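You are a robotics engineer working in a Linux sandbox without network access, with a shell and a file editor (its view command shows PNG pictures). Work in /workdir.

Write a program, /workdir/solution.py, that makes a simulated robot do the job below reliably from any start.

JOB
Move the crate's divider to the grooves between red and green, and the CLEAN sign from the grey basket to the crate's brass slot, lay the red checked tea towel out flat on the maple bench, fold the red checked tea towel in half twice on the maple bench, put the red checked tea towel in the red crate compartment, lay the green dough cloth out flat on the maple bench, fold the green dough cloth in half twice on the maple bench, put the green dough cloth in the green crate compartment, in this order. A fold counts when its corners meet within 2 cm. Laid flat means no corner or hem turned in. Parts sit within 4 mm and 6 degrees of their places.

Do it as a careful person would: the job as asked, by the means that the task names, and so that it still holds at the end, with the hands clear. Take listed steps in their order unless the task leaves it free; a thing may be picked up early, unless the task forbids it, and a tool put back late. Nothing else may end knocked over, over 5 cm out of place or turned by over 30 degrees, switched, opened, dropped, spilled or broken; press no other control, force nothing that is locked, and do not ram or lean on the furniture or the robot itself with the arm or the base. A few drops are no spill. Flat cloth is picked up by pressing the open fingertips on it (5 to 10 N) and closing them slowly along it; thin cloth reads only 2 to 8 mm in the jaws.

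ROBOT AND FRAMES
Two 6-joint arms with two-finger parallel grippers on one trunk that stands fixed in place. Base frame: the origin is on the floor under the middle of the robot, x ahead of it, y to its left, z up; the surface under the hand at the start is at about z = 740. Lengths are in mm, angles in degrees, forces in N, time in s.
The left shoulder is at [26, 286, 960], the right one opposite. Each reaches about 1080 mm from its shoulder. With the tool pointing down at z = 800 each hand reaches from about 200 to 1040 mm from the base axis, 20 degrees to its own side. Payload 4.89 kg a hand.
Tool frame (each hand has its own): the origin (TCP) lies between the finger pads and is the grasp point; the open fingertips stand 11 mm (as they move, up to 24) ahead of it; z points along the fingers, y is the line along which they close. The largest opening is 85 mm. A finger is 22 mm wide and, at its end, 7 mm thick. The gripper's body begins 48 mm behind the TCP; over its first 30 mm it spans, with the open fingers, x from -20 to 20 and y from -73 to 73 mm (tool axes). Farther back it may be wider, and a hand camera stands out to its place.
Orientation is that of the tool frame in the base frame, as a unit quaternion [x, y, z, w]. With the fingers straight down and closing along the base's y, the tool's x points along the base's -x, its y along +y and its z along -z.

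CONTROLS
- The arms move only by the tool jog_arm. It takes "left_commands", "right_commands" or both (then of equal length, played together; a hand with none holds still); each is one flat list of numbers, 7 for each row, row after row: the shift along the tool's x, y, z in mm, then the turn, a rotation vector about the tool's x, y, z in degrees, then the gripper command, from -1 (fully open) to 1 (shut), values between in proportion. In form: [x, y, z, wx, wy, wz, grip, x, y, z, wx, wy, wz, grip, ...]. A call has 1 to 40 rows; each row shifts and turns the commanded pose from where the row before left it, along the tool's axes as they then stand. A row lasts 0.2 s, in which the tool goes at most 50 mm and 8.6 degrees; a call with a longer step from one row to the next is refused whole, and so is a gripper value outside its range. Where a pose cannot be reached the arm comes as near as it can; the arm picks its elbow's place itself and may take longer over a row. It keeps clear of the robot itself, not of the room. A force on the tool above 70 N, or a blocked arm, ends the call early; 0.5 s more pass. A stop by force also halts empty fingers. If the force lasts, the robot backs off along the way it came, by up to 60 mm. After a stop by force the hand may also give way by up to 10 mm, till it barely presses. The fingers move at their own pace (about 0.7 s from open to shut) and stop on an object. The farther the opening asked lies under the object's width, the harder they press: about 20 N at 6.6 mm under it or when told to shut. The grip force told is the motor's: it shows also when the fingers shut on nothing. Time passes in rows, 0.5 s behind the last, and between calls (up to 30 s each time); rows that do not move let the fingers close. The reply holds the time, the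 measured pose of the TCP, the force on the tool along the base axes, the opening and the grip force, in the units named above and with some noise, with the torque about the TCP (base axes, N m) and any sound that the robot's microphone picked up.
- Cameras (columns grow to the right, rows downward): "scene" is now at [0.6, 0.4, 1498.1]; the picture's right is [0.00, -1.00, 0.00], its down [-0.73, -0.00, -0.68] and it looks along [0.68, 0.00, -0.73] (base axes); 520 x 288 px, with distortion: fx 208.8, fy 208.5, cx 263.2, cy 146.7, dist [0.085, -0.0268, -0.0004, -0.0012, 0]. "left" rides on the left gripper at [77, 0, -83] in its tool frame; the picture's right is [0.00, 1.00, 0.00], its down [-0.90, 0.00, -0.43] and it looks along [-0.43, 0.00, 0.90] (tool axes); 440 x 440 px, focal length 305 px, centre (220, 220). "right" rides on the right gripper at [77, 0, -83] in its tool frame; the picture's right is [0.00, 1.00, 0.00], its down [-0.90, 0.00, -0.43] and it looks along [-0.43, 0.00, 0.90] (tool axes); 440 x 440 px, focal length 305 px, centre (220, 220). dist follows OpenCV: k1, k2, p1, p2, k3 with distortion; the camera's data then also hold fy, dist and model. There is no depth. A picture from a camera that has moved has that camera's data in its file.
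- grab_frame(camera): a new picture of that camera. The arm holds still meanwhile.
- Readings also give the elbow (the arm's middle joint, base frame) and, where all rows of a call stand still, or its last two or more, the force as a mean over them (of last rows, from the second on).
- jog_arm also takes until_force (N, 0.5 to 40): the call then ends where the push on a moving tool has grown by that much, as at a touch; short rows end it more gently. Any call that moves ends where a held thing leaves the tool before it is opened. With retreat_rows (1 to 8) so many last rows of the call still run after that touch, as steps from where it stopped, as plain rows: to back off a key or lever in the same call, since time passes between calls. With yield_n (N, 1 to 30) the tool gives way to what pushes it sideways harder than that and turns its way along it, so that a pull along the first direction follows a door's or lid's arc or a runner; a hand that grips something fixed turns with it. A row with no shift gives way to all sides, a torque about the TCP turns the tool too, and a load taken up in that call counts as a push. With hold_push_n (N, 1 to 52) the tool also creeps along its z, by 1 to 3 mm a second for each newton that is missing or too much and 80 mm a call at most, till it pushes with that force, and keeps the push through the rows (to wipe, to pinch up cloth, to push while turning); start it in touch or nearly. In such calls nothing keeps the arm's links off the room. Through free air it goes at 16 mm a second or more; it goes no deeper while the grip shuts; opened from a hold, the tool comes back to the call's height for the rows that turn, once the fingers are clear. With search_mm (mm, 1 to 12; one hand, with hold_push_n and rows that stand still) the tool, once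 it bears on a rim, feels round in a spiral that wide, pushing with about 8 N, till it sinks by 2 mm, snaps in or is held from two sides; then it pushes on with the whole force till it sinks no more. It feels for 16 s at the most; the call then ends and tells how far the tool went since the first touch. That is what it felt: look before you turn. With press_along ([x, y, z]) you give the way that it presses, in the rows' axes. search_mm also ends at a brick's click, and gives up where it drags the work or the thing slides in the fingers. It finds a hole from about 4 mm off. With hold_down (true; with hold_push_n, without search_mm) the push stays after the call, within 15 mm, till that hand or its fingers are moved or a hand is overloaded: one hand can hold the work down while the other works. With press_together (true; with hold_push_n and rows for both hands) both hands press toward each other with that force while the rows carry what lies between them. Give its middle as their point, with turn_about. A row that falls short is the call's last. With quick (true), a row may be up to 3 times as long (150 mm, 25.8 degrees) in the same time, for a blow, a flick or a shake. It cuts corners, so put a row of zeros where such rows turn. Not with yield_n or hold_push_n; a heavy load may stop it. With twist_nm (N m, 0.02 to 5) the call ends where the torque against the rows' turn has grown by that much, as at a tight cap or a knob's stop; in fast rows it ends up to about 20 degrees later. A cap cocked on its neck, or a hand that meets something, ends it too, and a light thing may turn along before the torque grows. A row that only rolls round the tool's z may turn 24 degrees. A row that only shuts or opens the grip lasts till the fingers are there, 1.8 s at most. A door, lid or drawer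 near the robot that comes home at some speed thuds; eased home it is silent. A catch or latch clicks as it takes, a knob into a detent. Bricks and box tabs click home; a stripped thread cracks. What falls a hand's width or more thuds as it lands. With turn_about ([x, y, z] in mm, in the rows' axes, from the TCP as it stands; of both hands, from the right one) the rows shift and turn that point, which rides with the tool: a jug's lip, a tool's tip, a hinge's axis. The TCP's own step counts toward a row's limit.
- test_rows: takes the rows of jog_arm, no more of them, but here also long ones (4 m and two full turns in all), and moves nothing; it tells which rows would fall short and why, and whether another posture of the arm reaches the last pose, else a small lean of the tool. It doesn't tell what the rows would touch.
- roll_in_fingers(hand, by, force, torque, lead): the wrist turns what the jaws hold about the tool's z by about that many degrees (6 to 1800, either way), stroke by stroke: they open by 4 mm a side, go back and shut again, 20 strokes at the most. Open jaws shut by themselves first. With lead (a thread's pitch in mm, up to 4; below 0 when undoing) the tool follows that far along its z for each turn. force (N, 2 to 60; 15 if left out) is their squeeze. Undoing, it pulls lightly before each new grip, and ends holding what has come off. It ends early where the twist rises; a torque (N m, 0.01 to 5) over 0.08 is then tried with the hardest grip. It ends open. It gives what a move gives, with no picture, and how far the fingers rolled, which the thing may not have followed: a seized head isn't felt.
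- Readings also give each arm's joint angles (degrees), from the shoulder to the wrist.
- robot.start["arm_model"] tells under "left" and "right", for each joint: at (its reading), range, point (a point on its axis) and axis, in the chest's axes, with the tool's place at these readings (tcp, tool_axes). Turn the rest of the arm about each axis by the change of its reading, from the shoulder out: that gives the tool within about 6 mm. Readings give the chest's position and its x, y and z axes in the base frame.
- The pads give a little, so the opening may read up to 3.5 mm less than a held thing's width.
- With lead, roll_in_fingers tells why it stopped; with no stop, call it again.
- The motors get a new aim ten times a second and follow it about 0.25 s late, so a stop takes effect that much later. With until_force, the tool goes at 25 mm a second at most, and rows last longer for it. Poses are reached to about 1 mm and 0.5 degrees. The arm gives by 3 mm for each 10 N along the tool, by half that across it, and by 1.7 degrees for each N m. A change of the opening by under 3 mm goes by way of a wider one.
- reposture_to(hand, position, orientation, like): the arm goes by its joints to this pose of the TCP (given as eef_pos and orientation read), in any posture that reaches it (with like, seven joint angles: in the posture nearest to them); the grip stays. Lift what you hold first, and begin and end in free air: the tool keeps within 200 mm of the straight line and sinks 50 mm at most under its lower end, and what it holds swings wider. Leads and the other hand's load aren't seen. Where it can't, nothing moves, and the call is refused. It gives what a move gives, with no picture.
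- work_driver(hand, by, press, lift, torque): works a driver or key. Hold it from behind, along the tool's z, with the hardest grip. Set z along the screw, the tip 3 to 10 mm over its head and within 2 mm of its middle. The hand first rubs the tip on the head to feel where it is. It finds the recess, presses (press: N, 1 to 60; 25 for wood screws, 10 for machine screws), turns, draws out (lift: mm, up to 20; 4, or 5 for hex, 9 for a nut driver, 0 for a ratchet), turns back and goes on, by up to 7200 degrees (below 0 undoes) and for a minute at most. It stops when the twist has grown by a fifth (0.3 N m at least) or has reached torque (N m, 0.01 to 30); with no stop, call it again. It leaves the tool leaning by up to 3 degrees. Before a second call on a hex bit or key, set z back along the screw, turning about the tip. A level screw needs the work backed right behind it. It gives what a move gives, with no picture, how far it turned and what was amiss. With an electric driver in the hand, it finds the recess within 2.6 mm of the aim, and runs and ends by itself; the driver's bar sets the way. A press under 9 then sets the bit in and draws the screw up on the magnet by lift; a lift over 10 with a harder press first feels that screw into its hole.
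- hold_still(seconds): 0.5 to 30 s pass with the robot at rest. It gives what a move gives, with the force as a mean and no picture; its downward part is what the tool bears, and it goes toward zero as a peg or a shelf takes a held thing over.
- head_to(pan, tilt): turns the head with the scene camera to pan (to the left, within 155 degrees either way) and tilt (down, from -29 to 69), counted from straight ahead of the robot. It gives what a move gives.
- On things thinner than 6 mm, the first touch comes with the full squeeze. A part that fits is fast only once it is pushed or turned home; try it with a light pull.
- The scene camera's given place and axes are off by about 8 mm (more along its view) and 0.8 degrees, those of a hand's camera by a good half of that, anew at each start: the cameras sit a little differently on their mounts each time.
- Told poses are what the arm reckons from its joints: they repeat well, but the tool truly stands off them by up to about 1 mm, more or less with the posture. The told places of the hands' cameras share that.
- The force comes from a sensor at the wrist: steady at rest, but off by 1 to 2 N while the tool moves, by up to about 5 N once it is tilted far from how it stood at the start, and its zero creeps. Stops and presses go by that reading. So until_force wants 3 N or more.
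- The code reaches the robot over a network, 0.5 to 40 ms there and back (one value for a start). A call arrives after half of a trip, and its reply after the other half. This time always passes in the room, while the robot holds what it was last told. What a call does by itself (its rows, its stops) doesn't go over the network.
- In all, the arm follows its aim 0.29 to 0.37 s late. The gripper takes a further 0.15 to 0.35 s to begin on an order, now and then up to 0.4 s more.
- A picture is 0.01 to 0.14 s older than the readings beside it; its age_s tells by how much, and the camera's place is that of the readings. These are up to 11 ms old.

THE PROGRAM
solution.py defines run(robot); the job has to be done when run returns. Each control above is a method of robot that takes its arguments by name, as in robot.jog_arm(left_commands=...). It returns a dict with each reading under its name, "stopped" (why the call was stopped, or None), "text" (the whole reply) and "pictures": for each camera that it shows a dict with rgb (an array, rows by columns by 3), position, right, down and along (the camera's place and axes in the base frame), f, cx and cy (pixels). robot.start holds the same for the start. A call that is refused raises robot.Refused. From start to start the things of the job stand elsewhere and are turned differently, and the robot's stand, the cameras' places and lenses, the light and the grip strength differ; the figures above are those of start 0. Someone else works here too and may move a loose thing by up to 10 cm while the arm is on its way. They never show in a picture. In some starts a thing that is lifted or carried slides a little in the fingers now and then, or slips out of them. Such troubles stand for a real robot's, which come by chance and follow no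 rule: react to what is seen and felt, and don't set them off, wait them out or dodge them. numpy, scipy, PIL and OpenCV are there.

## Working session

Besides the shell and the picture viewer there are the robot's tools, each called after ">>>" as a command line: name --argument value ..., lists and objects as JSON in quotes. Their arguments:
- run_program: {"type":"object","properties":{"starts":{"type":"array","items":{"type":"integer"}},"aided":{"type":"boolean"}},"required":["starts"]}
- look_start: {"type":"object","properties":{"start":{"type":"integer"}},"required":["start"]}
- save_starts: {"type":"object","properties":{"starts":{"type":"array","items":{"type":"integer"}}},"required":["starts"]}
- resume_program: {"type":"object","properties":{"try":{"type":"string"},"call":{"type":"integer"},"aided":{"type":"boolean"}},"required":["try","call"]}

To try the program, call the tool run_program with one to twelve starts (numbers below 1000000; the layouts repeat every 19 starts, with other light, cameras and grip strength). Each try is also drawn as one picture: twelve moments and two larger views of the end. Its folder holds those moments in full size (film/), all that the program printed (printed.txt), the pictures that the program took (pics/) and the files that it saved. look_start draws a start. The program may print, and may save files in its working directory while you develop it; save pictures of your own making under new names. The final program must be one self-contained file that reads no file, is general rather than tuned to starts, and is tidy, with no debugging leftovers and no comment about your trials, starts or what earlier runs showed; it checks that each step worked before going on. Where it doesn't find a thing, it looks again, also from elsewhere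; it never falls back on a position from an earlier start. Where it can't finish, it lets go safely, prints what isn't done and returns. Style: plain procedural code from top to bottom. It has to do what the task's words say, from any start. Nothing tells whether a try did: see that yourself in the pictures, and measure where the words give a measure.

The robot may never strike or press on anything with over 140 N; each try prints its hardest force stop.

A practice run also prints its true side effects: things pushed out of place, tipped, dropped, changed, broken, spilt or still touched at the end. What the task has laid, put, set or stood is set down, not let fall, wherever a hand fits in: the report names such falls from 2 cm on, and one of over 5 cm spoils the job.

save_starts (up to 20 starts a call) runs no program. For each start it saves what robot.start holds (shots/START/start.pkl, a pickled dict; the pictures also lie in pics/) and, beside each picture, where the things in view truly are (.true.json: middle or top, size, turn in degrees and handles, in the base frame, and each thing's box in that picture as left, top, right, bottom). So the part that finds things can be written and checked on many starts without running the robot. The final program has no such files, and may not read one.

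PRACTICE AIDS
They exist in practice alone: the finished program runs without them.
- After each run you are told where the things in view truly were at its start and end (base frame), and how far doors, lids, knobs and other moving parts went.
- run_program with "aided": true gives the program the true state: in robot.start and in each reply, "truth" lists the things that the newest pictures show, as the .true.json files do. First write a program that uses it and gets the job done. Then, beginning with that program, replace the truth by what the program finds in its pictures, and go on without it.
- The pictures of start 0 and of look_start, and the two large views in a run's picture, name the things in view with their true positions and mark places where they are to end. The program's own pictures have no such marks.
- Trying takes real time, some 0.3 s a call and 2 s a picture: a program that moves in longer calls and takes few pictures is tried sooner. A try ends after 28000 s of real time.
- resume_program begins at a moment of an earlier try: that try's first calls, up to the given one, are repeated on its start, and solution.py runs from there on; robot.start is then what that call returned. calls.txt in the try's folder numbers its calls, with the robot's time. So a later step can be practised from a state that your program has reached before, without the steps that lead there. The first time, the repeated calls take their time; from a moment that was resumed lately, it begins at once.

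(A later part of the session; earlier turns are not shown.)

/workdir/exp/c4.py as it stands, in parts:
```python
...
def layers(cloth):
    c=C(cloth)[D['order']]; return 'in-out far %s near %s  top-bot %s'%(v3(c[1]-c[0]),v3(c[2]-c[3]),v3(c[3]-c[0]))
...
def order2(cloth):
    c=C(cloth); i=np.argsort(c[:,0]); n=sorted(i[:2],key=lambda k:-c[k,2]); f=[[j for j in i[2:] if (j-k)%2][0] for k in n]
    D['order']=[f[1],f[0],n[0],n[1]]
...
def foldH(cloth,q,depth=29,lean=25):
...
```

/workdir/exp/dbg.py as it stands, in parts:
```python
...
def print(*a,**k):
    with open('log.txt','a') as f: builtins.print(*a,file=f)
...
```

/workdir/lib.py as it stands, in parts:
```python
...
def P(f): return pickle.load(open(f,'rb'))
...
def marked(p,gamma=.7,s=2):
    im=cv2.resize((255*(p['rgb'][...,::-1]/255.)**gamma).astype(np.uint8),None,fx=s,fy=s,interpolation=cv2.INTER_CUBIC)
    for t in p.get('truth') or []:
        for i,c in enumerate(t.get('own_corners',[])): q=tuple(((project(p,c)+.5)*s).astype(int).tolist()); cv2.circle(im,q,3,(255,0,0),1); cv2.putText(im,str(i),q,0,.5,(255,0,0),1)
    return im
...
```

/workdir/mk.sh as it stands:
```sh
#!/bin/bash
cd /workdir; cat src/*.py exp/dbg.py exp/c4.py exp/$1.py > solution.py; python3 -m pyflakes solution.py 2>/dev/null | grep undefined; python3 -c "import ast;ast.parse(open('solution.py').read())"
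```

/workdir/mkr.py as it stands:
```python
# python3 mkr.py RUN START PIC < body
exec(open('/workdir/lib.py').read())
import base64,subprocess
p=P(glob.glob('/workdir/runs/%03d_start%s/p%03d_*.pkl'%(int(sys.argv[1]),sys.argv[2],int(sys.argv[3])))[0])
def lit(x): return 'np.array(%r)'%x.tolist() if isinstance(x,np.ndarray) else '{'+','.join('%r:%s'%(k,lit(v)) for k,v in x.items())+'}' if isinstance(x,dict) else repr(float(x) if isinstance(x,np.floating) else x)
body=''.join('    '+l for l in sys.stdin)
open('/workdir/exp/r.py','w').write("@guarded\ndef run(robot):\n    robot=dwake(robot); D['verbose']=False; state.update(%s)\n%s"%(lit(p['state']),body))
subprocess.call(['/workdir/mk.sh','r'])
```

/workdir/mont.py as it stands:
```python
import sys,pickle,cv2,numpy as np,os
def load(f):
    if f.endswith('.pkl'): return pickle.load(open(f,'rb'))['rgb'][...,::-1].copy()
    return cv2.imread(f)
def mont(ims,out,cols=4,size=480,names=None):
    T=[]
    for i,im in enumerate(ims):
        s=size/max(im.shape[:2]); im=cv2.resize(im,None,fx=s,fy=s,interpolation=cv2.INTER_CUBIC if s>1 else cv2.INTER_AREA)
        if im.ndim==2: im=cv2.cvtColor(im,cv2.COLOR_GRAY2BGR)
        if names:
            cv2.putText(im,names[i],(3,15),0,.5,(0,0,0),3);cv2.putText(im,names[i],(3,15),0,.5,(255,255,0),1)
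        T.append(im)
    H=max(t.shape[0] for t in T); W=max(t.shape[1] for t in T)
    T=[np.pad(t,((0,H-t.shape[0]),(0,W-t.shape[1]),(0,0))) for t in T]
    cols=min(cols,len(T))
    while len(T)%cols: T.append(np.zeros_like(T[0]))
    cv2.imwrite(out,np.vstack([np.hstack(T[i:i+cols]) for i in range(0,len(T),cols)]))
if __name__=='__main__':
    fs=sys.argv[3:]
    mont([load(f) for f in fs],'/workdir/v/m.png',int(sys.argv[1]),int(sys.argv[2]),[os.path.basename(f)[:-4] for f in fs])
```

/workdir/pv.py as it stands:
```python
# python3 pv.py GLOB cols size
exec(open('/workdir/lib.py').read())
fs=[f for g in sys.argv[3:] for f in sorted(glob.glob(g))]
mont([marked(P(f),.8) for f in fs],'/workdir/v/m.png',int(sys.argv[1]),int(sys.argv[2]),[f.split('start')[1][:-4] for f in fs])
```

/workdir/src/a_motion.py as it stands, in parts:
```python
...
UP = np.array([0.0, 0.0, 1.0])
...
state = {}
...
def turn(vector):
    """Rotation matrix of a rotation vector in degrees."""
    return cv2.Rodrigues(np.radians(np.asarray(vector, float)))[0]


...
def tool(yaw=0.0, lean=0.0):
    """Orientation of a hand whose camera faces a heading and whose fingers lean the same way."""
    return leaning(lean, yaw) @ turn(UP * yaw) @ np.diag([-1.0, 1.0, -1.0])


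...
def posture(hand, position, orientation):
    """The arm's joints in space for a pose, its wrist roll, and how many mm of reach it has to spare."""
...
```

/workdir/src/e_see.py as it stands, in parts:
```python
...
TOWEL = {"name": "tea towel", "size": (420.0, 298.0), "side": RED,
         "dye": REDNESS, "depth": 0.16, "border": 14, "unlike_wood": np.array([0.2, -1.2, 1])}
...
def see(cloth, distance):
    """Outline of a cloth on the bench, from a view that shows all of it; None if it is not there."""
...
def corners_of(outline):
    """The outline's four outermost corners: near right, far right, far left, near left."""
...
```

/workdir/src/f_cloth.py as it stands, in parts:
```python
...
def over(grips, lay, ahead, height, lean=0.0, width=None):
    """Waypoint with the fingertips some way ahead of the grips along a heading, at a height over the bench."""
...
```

View /workdir/v/m.png

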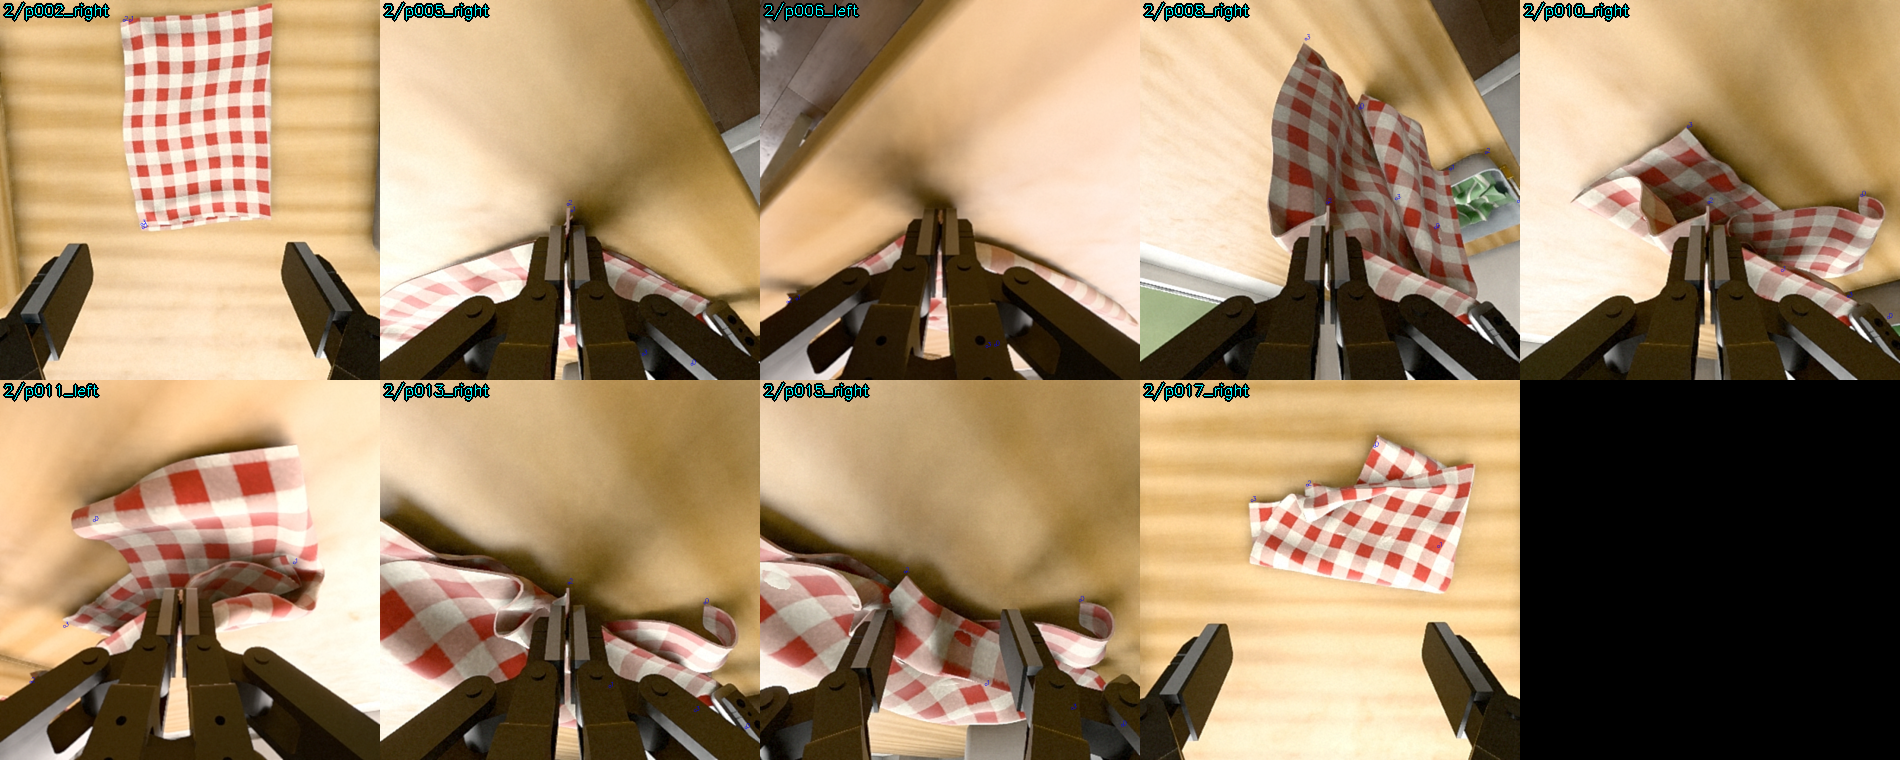

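```bash
cd /workdir && sed -i 's/settle_on(g,70); gather(g,0,5,6)/settle_on(g,85); gather(g,0,5,6)/' exp/c4.py && python3 mkr.py 38 2 57 <<'E'
c=TOWEL; q=corners_of(see(c,400)); order2(c); print(layers(c))
foldH(c,q,34,5)
E
```

```text
(no output)
```

>>> resume_program --try "038_start2" --call 57 --aided true

```text
start 2: the program ran to its end; ended at 182 s after 17 calls; force stops 0; side effects: none; picture: runs/040_start2/film.png
truly, at the start (base frame, mm): linen crate middle [693.0, -387.0, 765.0], turned -163.0 degrees; crate divider middle [741.0, -547.0, 779.0], turned -163.0 degrees; clean sign middle [432.0, 245.0, 781.0], turned -87.0 degrees; red checked tea towel middle [713.0, 262.0, 759.0], its own corners [[805.0, 376.0, 746.0], [609.0, 366.0, 768.0], [649.0, 149.0, 747.0], [806.0, 160.0, 749.0]], 32% lying open; maple bench top [810.0, -10.0, 740.0], turned 90.0 degrees; red crate compartment top [722.0, -481.0, 746.0], turned -163.0 degrees; green dough cloth middle [541.0, 252.0, 758.0], its own corners [[613.0, 339.0, 767.0], [441.0, 341.0, 753.0], [455.0, 148.0, 745.0], [640.0, 162.0, 745.0]], 46% lying open; green crate compartment top [665.0, -291.0, 746.0], turned -163.0 degrees; grey wash basket middle [625.0, 256.0, 767.0], turned -87.0 degrees
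truly, at the end (base frame, mm): linen crate middle [635.0, -441.0, 765.0], turned -92.0 degrees; crate divider middle [803.0, -445.0, 779.0], turned -92.0 degrees; clean sign middle [409.0, 348.0, 781.0], turned -90.0 degrees; red checked tea towel middle [646.0, -28.0, 750.0], its own corners [[572.0, -116.0, 741.0], [605.0, -103.0, 746.0], [598.0, -120.0, 758.0], [618.0, -141.0, 741.0]], 22% lying open; maple bench top [810.0, -10.0, 740.0], turned 90.0 degrees; green dough cloth middle [521.0, 350.0, 758.0], its own corners [[616.0, 434.0, 745.0], [424.0, 444.0, 753.0], [426.0, 250.0, 745.0], [624.0, 255.0, 745.0]], 50% lying open; green crate compartment top [536.0, -438.0, 746.0], turned -92.0 degrees; grey wash basket middle [602.0, 349.0, 767.0], turned -90.0 degrees
```

```bash
cd /workdir; d=$(ls -d runs/* | tail -1); echo $d; cat $d/log.txt | cut -c1-250; python3 pv.py 5 380 "$d/p*.pkl"
```

```text
runs/040_start2
in-out far (7,1,-4) near (0,8,0)  top-bot (-292,-10,-3)
==    gathered (242,-24,2) (260,-20,-1) (-9,-9,-1) (-16,-18,13) [6.5, 3.2]
==    hang (23,-28,-220) (7,-13,-248) (-12,1,-8) (-17,-18,14) [3.2, 3.2]
==    over (40,-33,-69) (-5,-11,-69) (-12,1,-8) (-17,-18,14) [3.2, 3.2]
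==    down (-3,-36,-15) (-48,-11,-15) (-12,1,-7) (-17,-18,14) [3.6, 3.2]
==    open (-3,-39,-17) (-49,-14,-17) (-16,-1,-12) (-23,-18,0) [49.6, 50.0]
== F2 tea #17 t=182 [138. 225. 136. 179.] in-out far (-46,25,0) near (7,17,-12)  top-bot (-20,21,17) S 52 783.0
```

View /workdir/v/m.png

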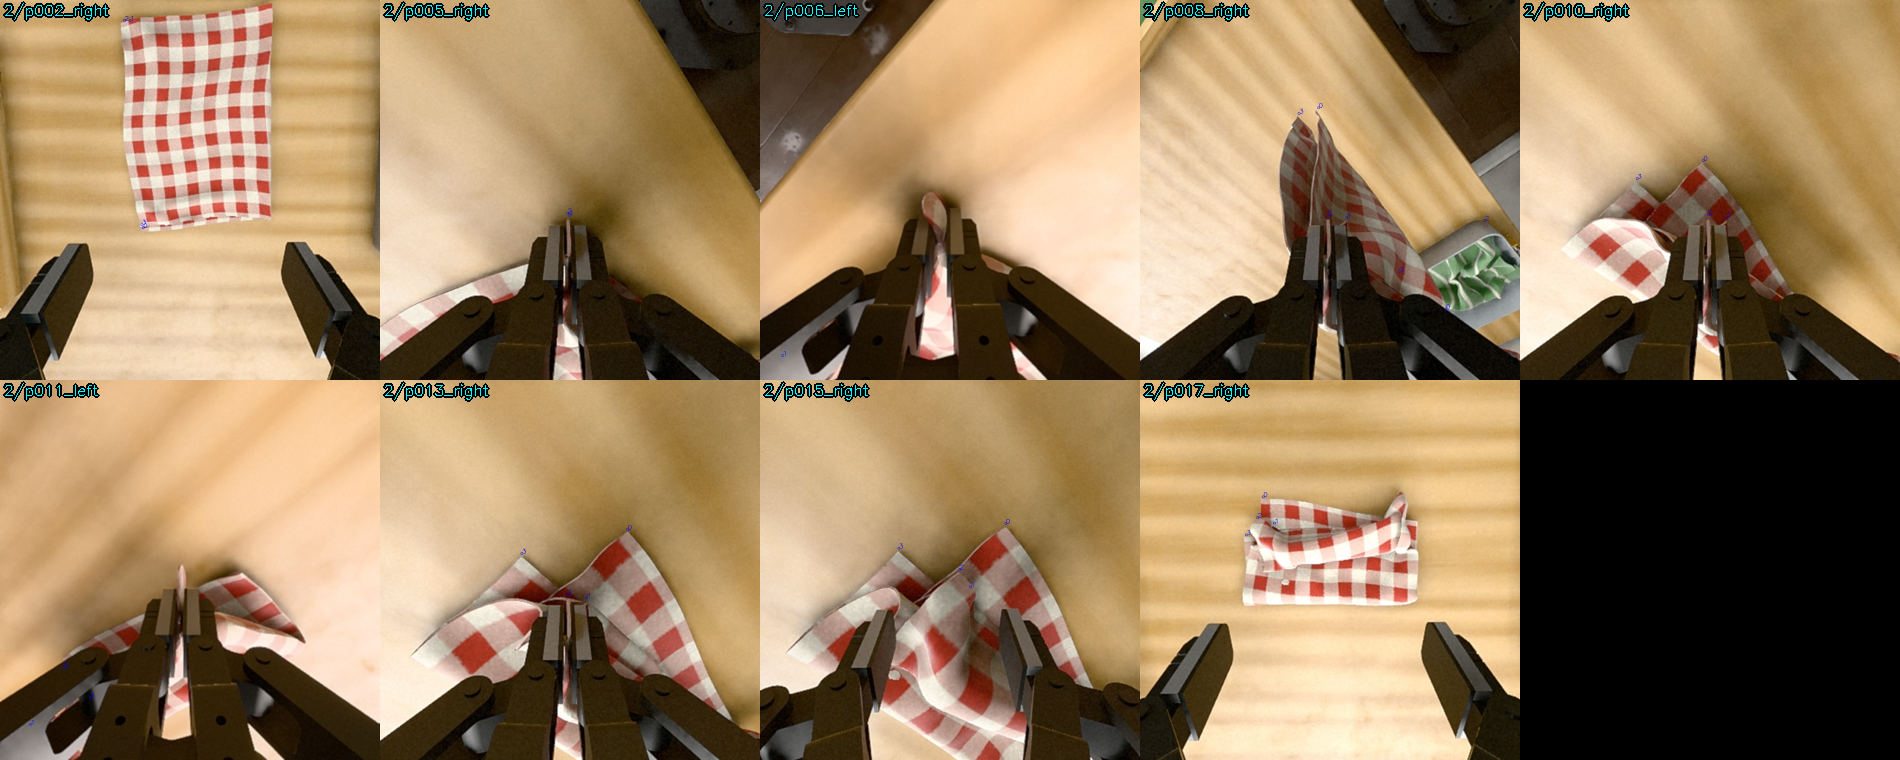

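```bash
cd /workdir
python3 - <<'E'
exec(open('lib.py').read())
p=P('runs/038_start16/p058_right.pkl'); state.update(p['state'])
for xe in (295,345,495):
  for lean in (45,55):
    for b in (0,10,20,30):
        out=[]
        for x,z,roll in ((xe-15,735,-90),(xe+130,880,0),(xe+270,760,60),(xe+270,760,90)):
            R=tool(90+b*-roll/90,lean)@turn(UP*-roll); t=np.array([x,-70,z]); q=posture('right',t-R[:,2]*24,R); out.append('%d/%d cam%s'%(q['spare'],q['roll'],R[:,0].round(1)))
        print(xe,lean,b,*out)
im=cv2.imread(sorted(glob.glob('runs/038_start16/film/*'))[4]); print(im.shape)
mont([im,marked(p,1,1)],'v/m.png',2,640)
E
```

```text
295 45 0 -32/-9 cam[-1.  0.  0.] 114/83 cam[-0.  -0.7 -0.7] 112/145 cam[ 0.9 -0.4 -0.4] -37/175 cam[ 1. -0. -0.]
295 45 10 -6/4 cam[-1.  -0.2 -0. ] 114/83 cam[-0.  -0.7 -0.7] 160/135 cam[ 0.8 -0.5 -0.4] 35/160 cam[ 1.  -0.2 -0. ]
295 45 20 27/17 cam[-0.9 -0.3 -0. ] 114/83 cam[-0.  -0.7 -0.7] 198/126 cam[ 0.8 -0.5 -0.4] 107/146 cam[ 0.9 -0.3 -0. ]
295 45 30 65/28 cam[-0.9 -0.5  0. ] 114/83 cam[-0.  -0.7 -0.7] 185/116 cam[ 0.7 -0.6 -0.4] 171/132 cam[ 0.9 -0.5 -0. ]
295 55 0 -41/0 cam[-1.  0.  0.] 80/90 cam[-0.  -0.6 -0.8] 80/150 cam[ 0.9 -0.3 -0.4] -58/-179 cam[ 1. -0. -0.]
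295 55 10 -11/16 cam[-1.  -0.2 -0. ] 80/90 cam[-0.  -0.6 -0.8] 86/138 cam[ 0.8 -0.4 -0.4] 27/162 cam[ 1.  -0.2 -0. ]
295 55 20 30/29 cam[-0.9 -0.3 -0. ] 80/90 cam[-0.  -0.6 -0.8] 104/126 cam[ 0.8 -0.5 -0.4] 112/145 cam[ 0.9 -0.3 -0. ]
295 55 30 76/39 cam[-0.9 -0.5  0. ] 80/90 cam[-0.  -0.6 -0.8] 137/115 cam[ 0.7 -0.6 -0.4] 165/130 cam[ 0.9 -0.5 -0. ]
345 45 0 11/-8 cam[-1.  0.  0.] 160/84 cam[-0.  -0.7 -0.7] 110/145 cam[ 0.9 -0.4 -0.4] -39/175 cam[ 1. -0. -0.]
345 45 10 39/6 cam[-1.  -0.2 -0. ] 160/84 cam[-0.  -0.7 -0.7] 158/136 cam[ 0.8 -0.5 -0.4] 32/161 cam[ 1.  -0.2 -0. ]
345 45 20 75/18 cam[-0.9 -0.3 -0. ] 160/84 cam[-0.  -0.7 -0.7] 206/126 cam[ 0.8 -0.5 -0.4] 104/147 cam[ 0.9 -0.3 -0. ]
345 45 30 113/29 cam[-0.9 -0.5  0. ] 160/84 cam[-0.  -0.7 -0.7] 233/117 cam[ 0.7 -0.6 -0.4] 171/133 cam[ 0.9 -0.5 -0. ]
345 55 0 3/0 cam[-1.  0.  0.] 80/90 cam[-0.  -0.6 -0.8] 80/150 cam[ 0.9 -0.3 -0.4] -58/-179 cam[ 1. -0. -0.]
345 55 10 36/16 cam[-1.  -0.2 -0. ] 80/90 cam[-0.  -0.6 -0.8] 86/138 cam[ 0.8 -0.4 -0.4] 26/162 cam[ 1.  -0.2 -0. ]
345 55 20 79/29 cam[-0.9 -0.3 -0. ] 80/90 cam[-0.  -0.6 -0.8] 104/126 cam[ 0.8 -0.5 -0.4] 111/145 cam[ 0.9 -0.3 -0. ]
345 55 30 125/40 cam[-0.9 -0.5  0. ] 80/90 cam[-0.  -0.6 -0.8] 137/115 cam[ 0.7 -0.6 -0.4] 185/130 cam[ 0.9 -0.5 -0. ]
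495 45 0 152/-5 cam[-1.  0.  0.] 193/86 cam[-0.  -0.7 -0.7] 106/146 cam[ 0.9 -0.4 -0.4] -43/176 cam[ 1. -0. -0.]
495 45 10 184/8 cam[-1.  -0.2 -0. ] 193/86 cam[-0.  -0.7 -0.7] 153/137 cam[ 0.8 -0.5 -0.4] 27/162 cam[ 1.  -0.2 -0. ]
495 45 20 218/21 cam[-0.9 -0.3 -0. ] 193/86 cam[-0.  -0.7 -0.7] 201/127 cam[ 0.8 -0.5 -0.4] 97/148 cam[ 0.9 -0.3 -0. ]
495 45 30 254/32 cam[-0.9 -0.5  0. ] 193/86 cam[-0.  -0.7 -0.7] 247/118 cam[ 0.7 -0.6 -0.4] 163/135 cam[ 0.9 -0.5 -0. ]
495 55 0 80/0 cam[-1.  0.  0.] 80/90 cam[-0.  -0.6 -0.8] 80/150 cam[ 0.9 -0.3 -0.4] -58/-179 cam[ 1. -0. -0.]
495 55 10 92/16 cam[-1.  -0.2 -0. ] 80/90 cam[-0.  -0.6 -0.8] 86/138 cam[ 0.8 -0.4 -0.4] 26/162 cam[ 1.  -0.2 -0. ]
495 55 20 124/30 cam[-0.9 -0.3 -0. ] 80/90 cam[-0.  -0.6 -0.8] 104/126 cam[ 0.8 -0.5 -0.4] 109/146 cam[ 0.9 -0.3 -0. ]
495 55 30 170/41 cam[-0.9 -0.5  0. ] 80/90 cam[-0.  -0.6 -0.8] 135/116 cam[ 0.7 -0.6 -0.4] 180/131 cam[ 0.9 -0.5 -0. ]
(400, 640, 3)
```

View /workdir/v/m.png

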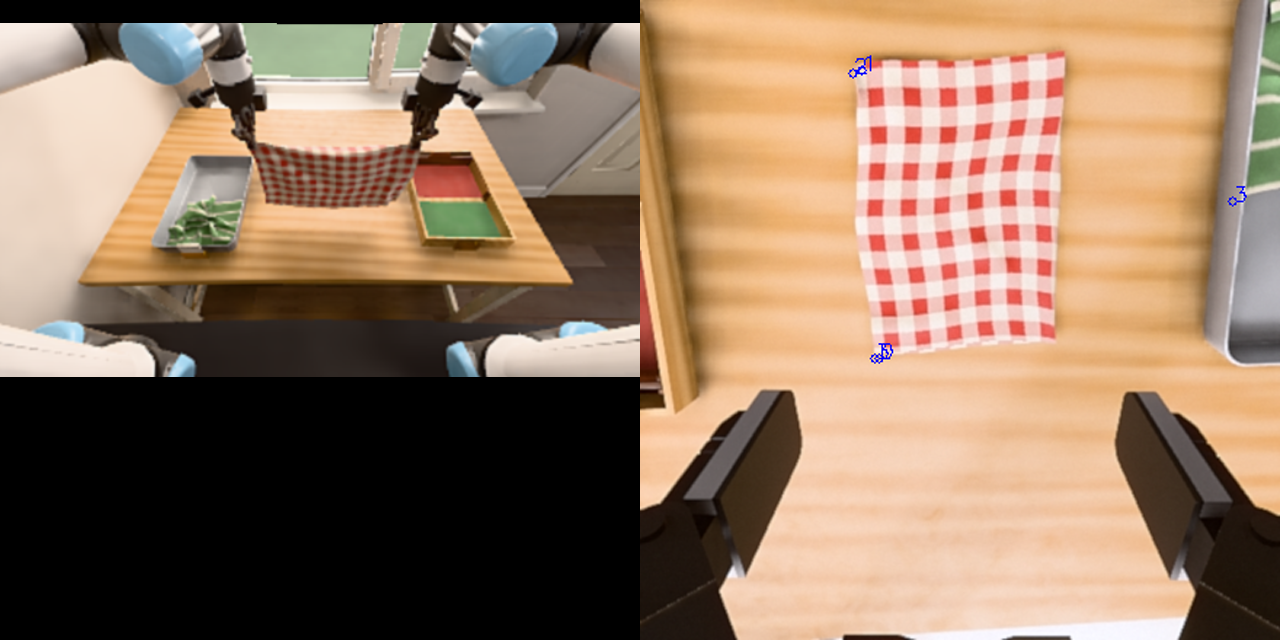

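```bash
cd /workdir && wc -l src/*.py exp/dbg.py exp/c4.py && cat src/a_motion.py
```

```text
  237 src/a_motion.py
   76 src/b_vision.py
  230 src/c_find.py
  177 src/d_crate.py
  108 src/e_see.py
  100 src/f_cloth.py
  116 src/g_flat.py
   70 src/h_fold.py
   66 exp/dbg.py
   51 exp/c4.py
 1231 total
"""Refit the linen crate (divider, CLEAN sign), then lay out, fold and stow two cloths."""
import itertools

import cv2
import numpy as np
from scipy import ndimage, optimize
from scipy.spatial.transform import Rotation

HANDS = ("left", "right")
UP = np.array([0.0, 0.0, 1.0])
OPEN = 85.0
BENCH = 740.0
CLEAR = 880.0
TIPS = 24.0
CAMERA = np.array([77.0, 0.0, -83.0])
state = {}


# ---------------------------------------------------------------- geometry

def unit(v):
    return np.asarray(v, float) / max(np.linalg.norm(v), 1e-9)


def way(angle):
    """Level unit vector for a heading in degrees."""
    return np.array([np.cos(np.radians(angle)), np.sin(np.radians(angle))])


def heading(v):
    return float(np.degrees(np.arctan2(v[1], v[0])))


def wrap(angle):
    return (angle + 180.0) % 360.0 - 180.0


def across(v):
    return np.array([-v[1], v[0]])


def at(xy, z):
    return np.array([xy[0], xy[1], z], float)


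def gap(a, b):
    return float(np.linalg.norm(np.subtract(a, b)))


def world(place, points):
    """Base coordinates of level points given in the axes of a place (x, y, heading)."""
    return place[:2] + np.asarray(points, float) @ np.array([way(place[2]), way(place[2] + 90)])


def local(place, points):
    return (np.asarray(points, float) - place[:2]) @ np.array([way(place[2]), way(place[2] + 90)]).T


def turn(vector):
    """Rotation matrix of a rotation vector in degrees."""
    return cv2.Rodrigues(np.radians(np.asarray(vector, float)))[0]


def turn_between(first, second):
    """Rotation vector in degrees, in the axes of the first orientation, that leads to the second."""
    return Rotation.from_matrix(first.T @ second).as_rotvec(degrees=True)


def leaning(lean, toward):
    """Rotation that leans downward fingers toward a heading."""
    return turn(at(way(toward - 90) * lean, 0))


def tool(yaw=0.0, lean=0.0):
    """Orientation of a hand whose camera faces a heading and whose fingers lean the same way."""
    return leaning(lean, yaw) @ turn(UP * yaw) @ np.diag([-1.0, 1.0, -1.0])


# ---------------------------------------------------------------- the arms' reach

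def measure_arm(model, chest):
    """Link lengths of one arm, from the model that the robot tells."""
    point, axis, tcp = np.array(model["point"]), np.array(model["axis"]), np.array(model["tcp"])

    def link(a, b):
        return np.linalg.norm(np.cross(b - a, axis[1]))

    wrist = point[5] + axis[5] * ((tcp - point[5]) @ axis[5])
    return {"base": point[0] + chest, "upper": link(point[1], point[3]), "fore": link(point[3], point[4]),
            "aside": (wrist - point[0]) @ axis[1], "wrist": link(point[4], wrist), "hand": gap(wrist, tcp)}


def posture(hand, position, orientation):
    """The arm's joints in space for a pose, its wrist roll, and how many mm of reach it has to spare."""
    arm = state["arms"][hand]
    fingers = orientation[:, 2]
    wrist = position - arm["hand"] * fingers
    out = wrist - arm["base"]
    radius = np.hypot(out[0], out[1])
    swing = heading(out) - np.degrees(np.arcsin(np.clip(arm["aside"] / radius, -1, 1)))
    ahead, side = at(way(swing), 0), at(way(swing + 90), 0)
    link = unit(ahead * -fingers[2] + UP * (fingers @ ahead))
    knuckle = wrist - arm["wrist"] * link - arm["aside"] * side
    span = knuckle - arm["base"]
    length = np.linalg.norm(span)
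    rise = np.arctan2(span[2], span @ ahead) + np.arccos(
        np.clip((arm["upper"] ** 2 + length ** 2 - arm["fore"] ** 2) / (2 * arm["upper"] * length), -1, 1))
    elbow = arm["base"] + arm["upper"] * (np.cos(rise) * ahead + np.sin(rise) * UP)
    roll = np.degrees(np.arctan2(-orientation[:, 1] @ link, -orientation[:, 0] @ link))
    spare = min(arm["upper"] + arm["fore"] - 8 - length, length - 180, radius - abs(arm["aside"]) - 90,
                (168 - abs(roll)) * 5, (0.9 - abs(fingers @ side)) * 1000)
    return {"spare": spare, "roll": roll,
            "joints": [elbow, knuckle, wrist - arm["wrist"] * link, wrist, position - 70 * fingers]}


def spare(hand, position, orientation):
    return posture(hand, position, orientation)["spare"]


def bearing(hand, xy):
    """Heading from the arm's base to a place."""
    return heading(np.asarray(xy)[:2] - state["arms"][hand]["base"][:2])


def sweep(hand, start, goal, count):
    """Poses from one pose to another, along which the wrist rolls the way that its range allows."""
    rolls = [posture(hand, *end)["roll"] for end in (start, goal)]
    poses = []
    for part in np.linspace(0, 1, count + 1)[1:]:
        position = start[0] + (goal[0] - start[0]) * part
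        fingers = unit(start[1][:, 2] + (goal[1][:, 2] - start[1][:, 2]) * part)
        facing = leaning(np.degrees(np.arccos(min(-fingers[2], 1))), heading(fingers)) @ tool()
        excess = posture(hand, position, facing)["roll"] - (rolls[0] + (rolls[1] - rolls[0]) * part)
        poses.append((position, facing @ turn(UP * excess)))
    return poses


# ---------------------------------------------------------------- moving

def pose(hand):
    reply = state["reply"]
    return np.array(reply[hand + "_eef_pos"], float), Rotation.from_quat(reply[hand + "_orientation"]).as_matrix()


def opening(hand):
    return state["reply"][hand + "_opening"]


def force(hand):
    return np.array(state["reply"][hand + "_wrist_force"], float)


def grip_value(width):
    return float(np.clip(1 - 2 * width / OPEN, -1, 1))


def play(rows, **options):
    """Send rows for one or both hands, in as many calls as they need. Tells why it stopped, or None."""
    for first in range(0, max(map(len, rows.values())), 40):
        commands = {hand + "_commands": [float(x) for row in some[first:first + 40] for x in row]
                    for hand, some in rows.items()}
        state["reply"] = state["robot"].jog_arm(**commands, **options)
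        if state["reply"]["stopped"]:
            return state["reply"]["stopped"]
    return None


def move(paths, speed=240.0, rest=0, **options):
    """Lead hands together through waypoints (position, orientation, opening); None keeps a value."""
    now = {hand: pose(hand) for hand in paths}
    rows = {hand: [] for hand in paths}
    for index in range(max(map(len, paths.values()))):
        legs, count = {}, 0
        for hand, path in paths.items():
            position, orientation, width = path[index] if index < len(path) else (None, None, None)
            here, facing = now[hand]
            position = here if position is None else position
            orientation = facing if orientation is None else orientation
            spin = turn_between(facing, orientation)
            legs[hand] = (position - here, facing, spin)
            now[hand] = (position, orientation)
            if width is not None and width != state["width"][hand]:
                state["width"][hand], count = width, max(count, 1)
            need = max(gap(position, here) / (0.2 * speed), np.linalg.norm(spin) / 8.4)
            count = max(count, int(np.ceil(need - 1e-3)))
        for hand, (shift, facing, spin) in legs.items():
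            for step in range(count):
                axes = facing @ turn(spin * step / count)
                rows[hand].append([*(axes.T @ shift / count), *(spin / count), grip_value(state["width"][hand])])
    for hand in paths:
        rows[hand] += [[0.0] * 6 + [grip_value(state["width"][hand])]] * rest
    return play(rows, **options)


def set_jaws(widths, steps=1, rest=2, **options):
    """Bring the fingers of hands that stand still to new openings, over a number of rows."""
    rows = {}
    for hand, width in widths.items():
        ramp = list(np.linspace(state["width"][hand], width, steps + 1)[1:]) + [width] * rest
        rows[hand] = [[0.0] * 6 + [grip_value(w)] for w in ramp]
        state["width"][hand] = width
    return play(rows, **options)


def slipped(stop):
    return bool(stop) and "left the tool" in stop


def travel(goals, width=None, height=CLEAR, rest=0):
    """Take hands through free air to poses (position, orientation)."""
    for _ in range(3):
        ends, count = {}, 1
        for hand, (position, orientation) in goals.items():
            here, facing = pose(hand)
            ends[hand] = (at(here, max(here[2], height)), facing), (at(position, max(position[2], height)), orientation)
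            turns = [facing] + [facing for _, facing in sweep(hand, *ends[hand], 6)]
            spin = 6 * max(np.linalg.norm(turn_between(a, b)) for a, b in zip(turns, turns[1:]))
            count = max(count, int(np.ceil(max(spin / 8.1, gap(ends[hand][0][0], ends[hand][1][0]) / 47))))
        paths = {hand: [(*ends[hand][0], None)] + [(*step, width) for step in sweep(hand, *ends[hand], count) + [goal]]
                 for hand, goal in goals.items()}
        if not slipped(move(paths, rest=rest)):
            return


def parked(hand):
    return at((430, 400 if hand == "left" else -400), 1130), tool()


def wake(robot):
    """Note what the robot tells of itself at the start."""
    start = robot.start
    state.clear()
    state.update(robot=robot, reply=start, width={hand: OPEN for hand in HANDS},
                 mounts={camera: np.zeros(6) for camera in (*HANDS, "scene")})
    state["arms"] = {hand: measure_arm(start["arm_model"][hand], np.array(start["chest position"]))
                     for hand in HANDS}
```

```bash
cd /workdir && cat src/b_vision.py src/e_see.py src/f_cloth.py
```

```text
# ---------------------------------------------------------------- cameras

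def lens(picture):
    matrix = np.array([[picture["f"], 0, picture["cx"]], [0, picture.get("fy", picture["f"]), picture["cy"]], [0, 0, 1]])
    return matrix, np.array(picture.get("dist", np.zeros(5)), float)


def axes_of(picture):
    return np.array([picture["right"], picture["down"], picture["along"]], float).T


def project(picture, points):
    """Pixels at which points of the base frame show; far outside the picture for those behind it."""
    seen = (np.asarray(points, float) - picture["position"]) @ axes_of(picture)
    matrix, (k1, k2, p1, p2, k3) = lens(picture)
    depth = np.maximum(seen[..., 2], 1e-3)
    x, y = seen[..., 0] / depth, seen[..., 1] / depth
    r = np.minimum(x * x + y * y, 2.6)
    swell = 1 + r * (k1 + r * (k2 + r * k3))
    x, y = x * swell + 2 * p1 * x * y + p2 * (r + 2 * x * x), y * swell + p1 * (r + 2 * y * y) + 2 * p2 * x * y
    pixels = np.stack([x * matrix[0, 0] + matrix[0, 2], y * matrix[1, 1] + matrix[1, 2]], axis=-1) - 0.5
    return np.where(seen[..., 2:] > 1, np.clip(pixels, -1e4, 1e4), -1e4)


def rays(picture, pixels):
    flat = cv2.undistortPoints(np.reshape(np.asarray(pixels, float) + 0.5, (-1, 1, 2)), *lens(picture))[:, 0]
    return np.column_stack([flat, np.ones(len(flat))]) @ axes_of(picture).T


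def on_level(picture, pixels, z):
    """Places (x, y) at height z that show at these pixels."""
    out = rays(picture, pixels)
    return np.array(picture["position"][:2]) + out[:, :2] * (z - picture["position"][2]) / np.minimum(out[:, 2:], -1e-3)


def sample(picture, points, image=None):
    """Values of the picture, or of an image made from it, at a table of points; zero outside."""
    pixels = project(picture, points).astype(np.float32)
    return cv2.remap(picture["rgb"] if image is None else image, pixels[..., 0], pixels[..., 1], cv2.INTER_LINEAR)


def grid(middle, reach, z, step):
    """Square table of level points; its rows run along x and its columns along y."""
    offsets = np.arange(-reach, reach + step / 2, step)
    x, y = np.meshgrid(middle[0] + offsets, middle[1] + offsets, indexing="ij")
    return np.stack([x, y, np.full_like(x, z)], axis=-1)


def remounted(picture, error):
    """The picture with its camera shifted and turned in its own axes."""
    axes = axes_of(picture)
    right, down, along = (axes @ turn(error[3:])).T
    return {**picture, "position": picture["position"] + axes @ error[:3], "right": right, "down": down, "along": along}


def photo(camera):
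    return remounted(state["robot"].grab_frame(camera=camera)["pictures"][camera], state["mounts"][camera])


def viewpoint(hand, target, distance, swing=0.0):
    """Pose from which a hand's camera sees a point clear of the fingers, as steeply as the arm allows."""
    outward = bearing(hand, target)
    yaw = outward + swing
    for tilt in range(0, 61, 5):
        orientation = leaning(tilt, outward) @ tool(yaw, -17)
        position = target - orientation @ (CAMERA + distance * unit([-0.29, 0, 0.96]))
        if spare(hand, position, orientation) > 12:
            break
    return position, orientation


def look(hand, target, distance, swing=0.0):
    travel({hand: viewpoint(hand, target, distance, swing)}, OPEN, rest=2)
    return photo(hand)


# ---------------------------------------------------------------- seeing the cloths

TOWEL = {"name": "tea towel", "size": (420.0, 298.0), "side": RED,
         "dye": REDNESS, "depth": 0.16, "border": 14, "unlike_wood": np.array([0.2, -1.2, 1])}
DOUGH_CLOTH = {"name": "dough cloth", "size": (280.0, 280.0), "side": GREEN,
               "dye": np.array([-1.5, 2, -0.5]), "depth": 0.07, "border": 0, "unlike_wood": np.array([-1, 0.4, 0.6])}
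CELL = 1.5


def grown(mask, mm):
    return ndimage.distance_transform_edt(~mask) * CELL <= mm


def shrunk(mask, mm):
    return ndimage.distance_transform_edt(mask) * CELL > mm


def largest(mask):
    labels, count = ndimage.label(mask)
    return labels == 1 + np.bincount(labels.ravel())[1:].argmax() if count else mask


def dyed_like(rgb, cloth):
    return ndimage.binary_opening(hue(rgb, cloth["dye"]) > cloth["depth"], iterations=2)


def behind(picture, table, name):
    """Which points of a table the crate or the basket hides from the camera."""
    half = {"crate": (212, CRATE_SIDE + 12), "basket": BASKET_HALF + (12, 5)}[name]
    eye = picture["position"]
    parts = np.linspace(0, (BASKET_RIM - BENCH) / (eye[2] - BENCH), 3)
    return np.any([within(local(state[name], (table + (eye - table) * part)[..., :2]), half) for part in parts], axis=0)


def outline_in(picture, cloth, middle, z=BENCH + 4):
    """Outline of a cloth that lies on the bench, counterclockwise, or None."""
    table = grid(middle, 420, z, CELL)
    rgb = cv2.GaussianBlur(sample(picture, table), (0, 0), 0.8)
    free = ~behind(picture, table, "crate") & ~behind(picture, table, "basket")
    free &= (rgb.max(axis=-1) > 30) & (table[..., 0] > state["bench"][0] - 5)
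    dyed = dyed_like(rgb, cloth) & free
    if dyed.sum() * CELL ** 2 < 1500:
        return None
    core = largest(shrunk(grown(dyed, 24), 24))
    near = grown(core, 28)
    ring = grown(core, 55) & ~near & free
    value = hue(rgb, cloth["unlike_wood"])
    ring &= value < np.percentile(value[ring], 92)
    wood = cv2.GaussianBlur(value * ring, (0, 0), 25) / (cv2.GaussianBlur(ring.astype(np.float32), (0, 0), 25) + 1e-6)
    mask = (value > (wood + np.percentile(value[core], 30)) / 2) & near & free | dyed
    mask = largest(ndimage.binary_opening(ndimage.binary_fill_holes(mask), iterations=2))
    cells = cv2.findContours(mask.astype(np.uint8), cv2.RETR_EXTERNAL, cv2.CHAIN_APPROX_NONE)[0][0][:, 0]
    return table[cells[:, 1], cells[:, 0], :2]


def see(cloth, distance):
    """Outline of a cloth on the bench, from a view that shows all of it; None if it is not there."""
    middle = state["cloth"]
    for swing in (0, 0, 25, -25):
        travel({"left": (at((560, state["work"][1] + 360), 1020), tool(-45)),
                "right": viewpoint("right", at(middle + (30, 0), BENCH), distance, swing - bearing("right", middle))},
               OPEN, rest=2)
        picture = photo("right")
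        outline = outline_in(picture, cloth, middle)
        middle = state["work"] if outline is None else (outline.min(axis=0) + outline.max(axis=0)) / 2
        if outline is not None:
            pixels = project(picture, np.column_stack([outline, np.full(len(outline), BENCH)]))
            if (within(pixels - (220, 140), (214, 135)) | within(pixels - (220, 300), (110, 100))).all():
                break
        distance = min(distance + 90, 600)
    state["cloth"] = middle
    return outline


def area(outline):
    return cv2.contourArea(outline.astype(np.float32))


def corners_of(outline):
    """The outline's four outermost corners: near right, far right, far left, near left."""
    angle = (cv2.minAreaRect(outline.astype(np.float32))[2] + 45) % 90 - 45
    corners = []
    for diagonal in angle + np.array([-135, -45, 45, 135]):
        tip = outline[(outline @ way(diagonal)).argmax()]
        around = outline[np.linalg.norm(outline - tip, axis=1) < 14]
        corners.append(sum(side * (around @ side).max() for side in (way(diagonal - 45), way(diagonal + 45))))
    return np.array(corners)


def sides_of(corners):
    """Lengths of the right, far, left and near side."""
    return np.linalg.norm(np.roll(corners, -1, axis=0) - corners, axis=1)


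def angle_at(outline, corner, radius=16):
    """The outline's angle near a corner, in degrees."""
    tip = outline[np.linalg.norm(outline - corner, axis=1).argmin()]
    around = outline[np.linalg.norm(outline - tip, axis=1) < radius]
    return 2 * np.degrees(np.arcsin(np.linalg.norm(around[:, None] - around, axis=2).max() / (2 * radius)))


def lies_flat(outline, cloth):
    """Whether the outline has the cloth's whole area, whole sides and square corners."""
    corners, (length, width) = corners_of(outline), cloth["size"]
    return (area(outline) > (length - 11) * (width - 11) and (sides_of(corners) > np.array([width, length] * 2) - 16).all()
            and all(angle_at(outline, corner) < 125 for corner in corners))


# ---------------------------------------------------------------- handling the cloths
# Grips are {hand: (place of the fingertips, orientation)}.

def tips_ahead(width):
    return np.interp(width, [0, 30, 50, 70, 85], [TIPS, 23.7, 21, 16.3, 10.7])


def reaching(hand, tips, orientation, toward):
    """The orientation, leant toward a heading as far as the arm needs to bring its fingertips to a point."""
    for lean in range(0, 46, 3):
        facing = leaning(lean, toward) @ orientation
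        if spare(hand, tips - facing[:, 2] * TIPS, facing) > 0:
            return facing
    return orientation


def pair(first, second):
    """Grips of both hands on two points, with the jaws closing across the line between them."""
    splay = np.clip((170 - gap(first, second)) / 5.5, 0, 15)
    flips = [(0, 0), (0, 180), (180, 0)] if gap(first, second) > 235 else [(0, 0)]
    options = []
    for points, flip in itertools.product(((first, second), (second, first)), flips):
        yaws = wrap(heading(points[1] - points[0]) + np.array([0, 180]) + flip)
        grips = {hand: (point, tool(yaw, splay)) for hand, point, yaw in zip(HANDS, points, yaws)}
        ease = min(spare(hand, at(point, 800), facing) for hand, (point, facing) in grips.items())
        options.append((min(ease, 0) * 10 + (points[0] - points[1]) @ (-0.3, 1) - np.abs(yaws).sum() / 10 - 9 * any(flip), grips))
    return max(options, key=lambda option: option[0])[1]


def middle_of(grips):
    return np.mean([point for point, _ in grips.values()], axis=0)


def moved(grips, middle, spin=0.0, widen=0.0):
    """The grips about another middle, turned and drawn apart."""
    twist, old = turn(UP * spin), middle_of(grips)
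    return {hand: (middle + twist[:2, :2] @ (point - old + unit(point - old) * widen / 2), twist @ facing)
            for hand, (point, facing) in grips.items()}


def over(grips, lay, ahead, height, lean=0.0, width=None):
    """Waypoint with the fingertips some way ahead of the grips along a heading, at a height over the bench."""
    step = {}
    for hand, (point, facing) in grips.items():
        tips = at(point + way(lay) * ahead, BENCH + height)
        facing = reaching(hand, tips, leaning(lean, lay) @ facing, bearing(hand, tips))
        step[hand] = (tips - facing[:, 2] * TIPS, facing, width)
    return step


def follow(steps, speed, **options):
    """Lead hands through waypoints, also where cloth leaves a hand on the way."""
    for _ in range(3):
        if not slipped(move({hand: [step[hand] for step in steps] for hand in steps[0]}, speed, **options)):
            break
        steps = steps[np.argmin([sum(gap(pose(hand)[0], step[hand][0]) for hand in step) for step in steps]):]


def holds(grips):
    return all(opening(hand) > 0.8 for hand in grips)


def settle_on(grips, width, surface=BENCH):
    """Bring open fingertips down to just over a cloth."""
    travel({hand: (at(point, surface + 8) - facing[:, 2] * tips_ahead(width), facing)
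            for hand, (point, facing) in grips.items()}, width)


def gather(hands, width, push, pace, drags=None):
    """Press the fingertips on a cloth, move them along it to an opening by `pace` mm a row, and drag them on."""
    starts, wait, pulls = {hand: state["width"][hand] for hand in hands}, 6, 8 if drags else 0
    for _ in range(5):
        count = max(1, round(abs(max(starts.values()) - width) / pace))
        rows = {hand: [[0.15 * (-1) ** index, 0, 0, 0, 0, 0, grip_value(w)] for index, w in
                       enumerate([start] * wait + [*np.linspace(start, width, count + 1)[1:]] + [width] * 3)]
                + [[*(at(drags[hand], 0) @ pose(hand)[1] / pulls), 0, 0, 0, grip_value(width)] for _ in range(pulls)]
                for hand, start in starts.items()}
        if not play(rows, hold_push_n=push):
            break
        starts, wait = {hand: opening(hand) for hand in hands}, 0
    state["width"].update({hand: width for hand in hands})


def pinch(grips, width, surface=BENCH, push=7):
    """Pinch up a ridge with each hand and lift it a little. Where a hand has none, all let go. Tells whether they hold."""
    settle_on(grips, width, surface)
    gather(grips, 0, push, 6)
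    return lifts(grips, surface - BENCH)


def lifts(grips, base=0.0):
    """Lift pinched cloth a little, and set it back unless every hand keeps it. Tells whether they do."""
    if holds(grips):
        move({hand: [step] for hand, step in over(grips, 0, 0, base + 60).items()}, 120, rest=1)
    if holds(grips):
        return True
    follow([over(grips, 0, 0, base + 15), over(grips, 0, 0, base + 15, 0, 40)], 120)
    return False
```

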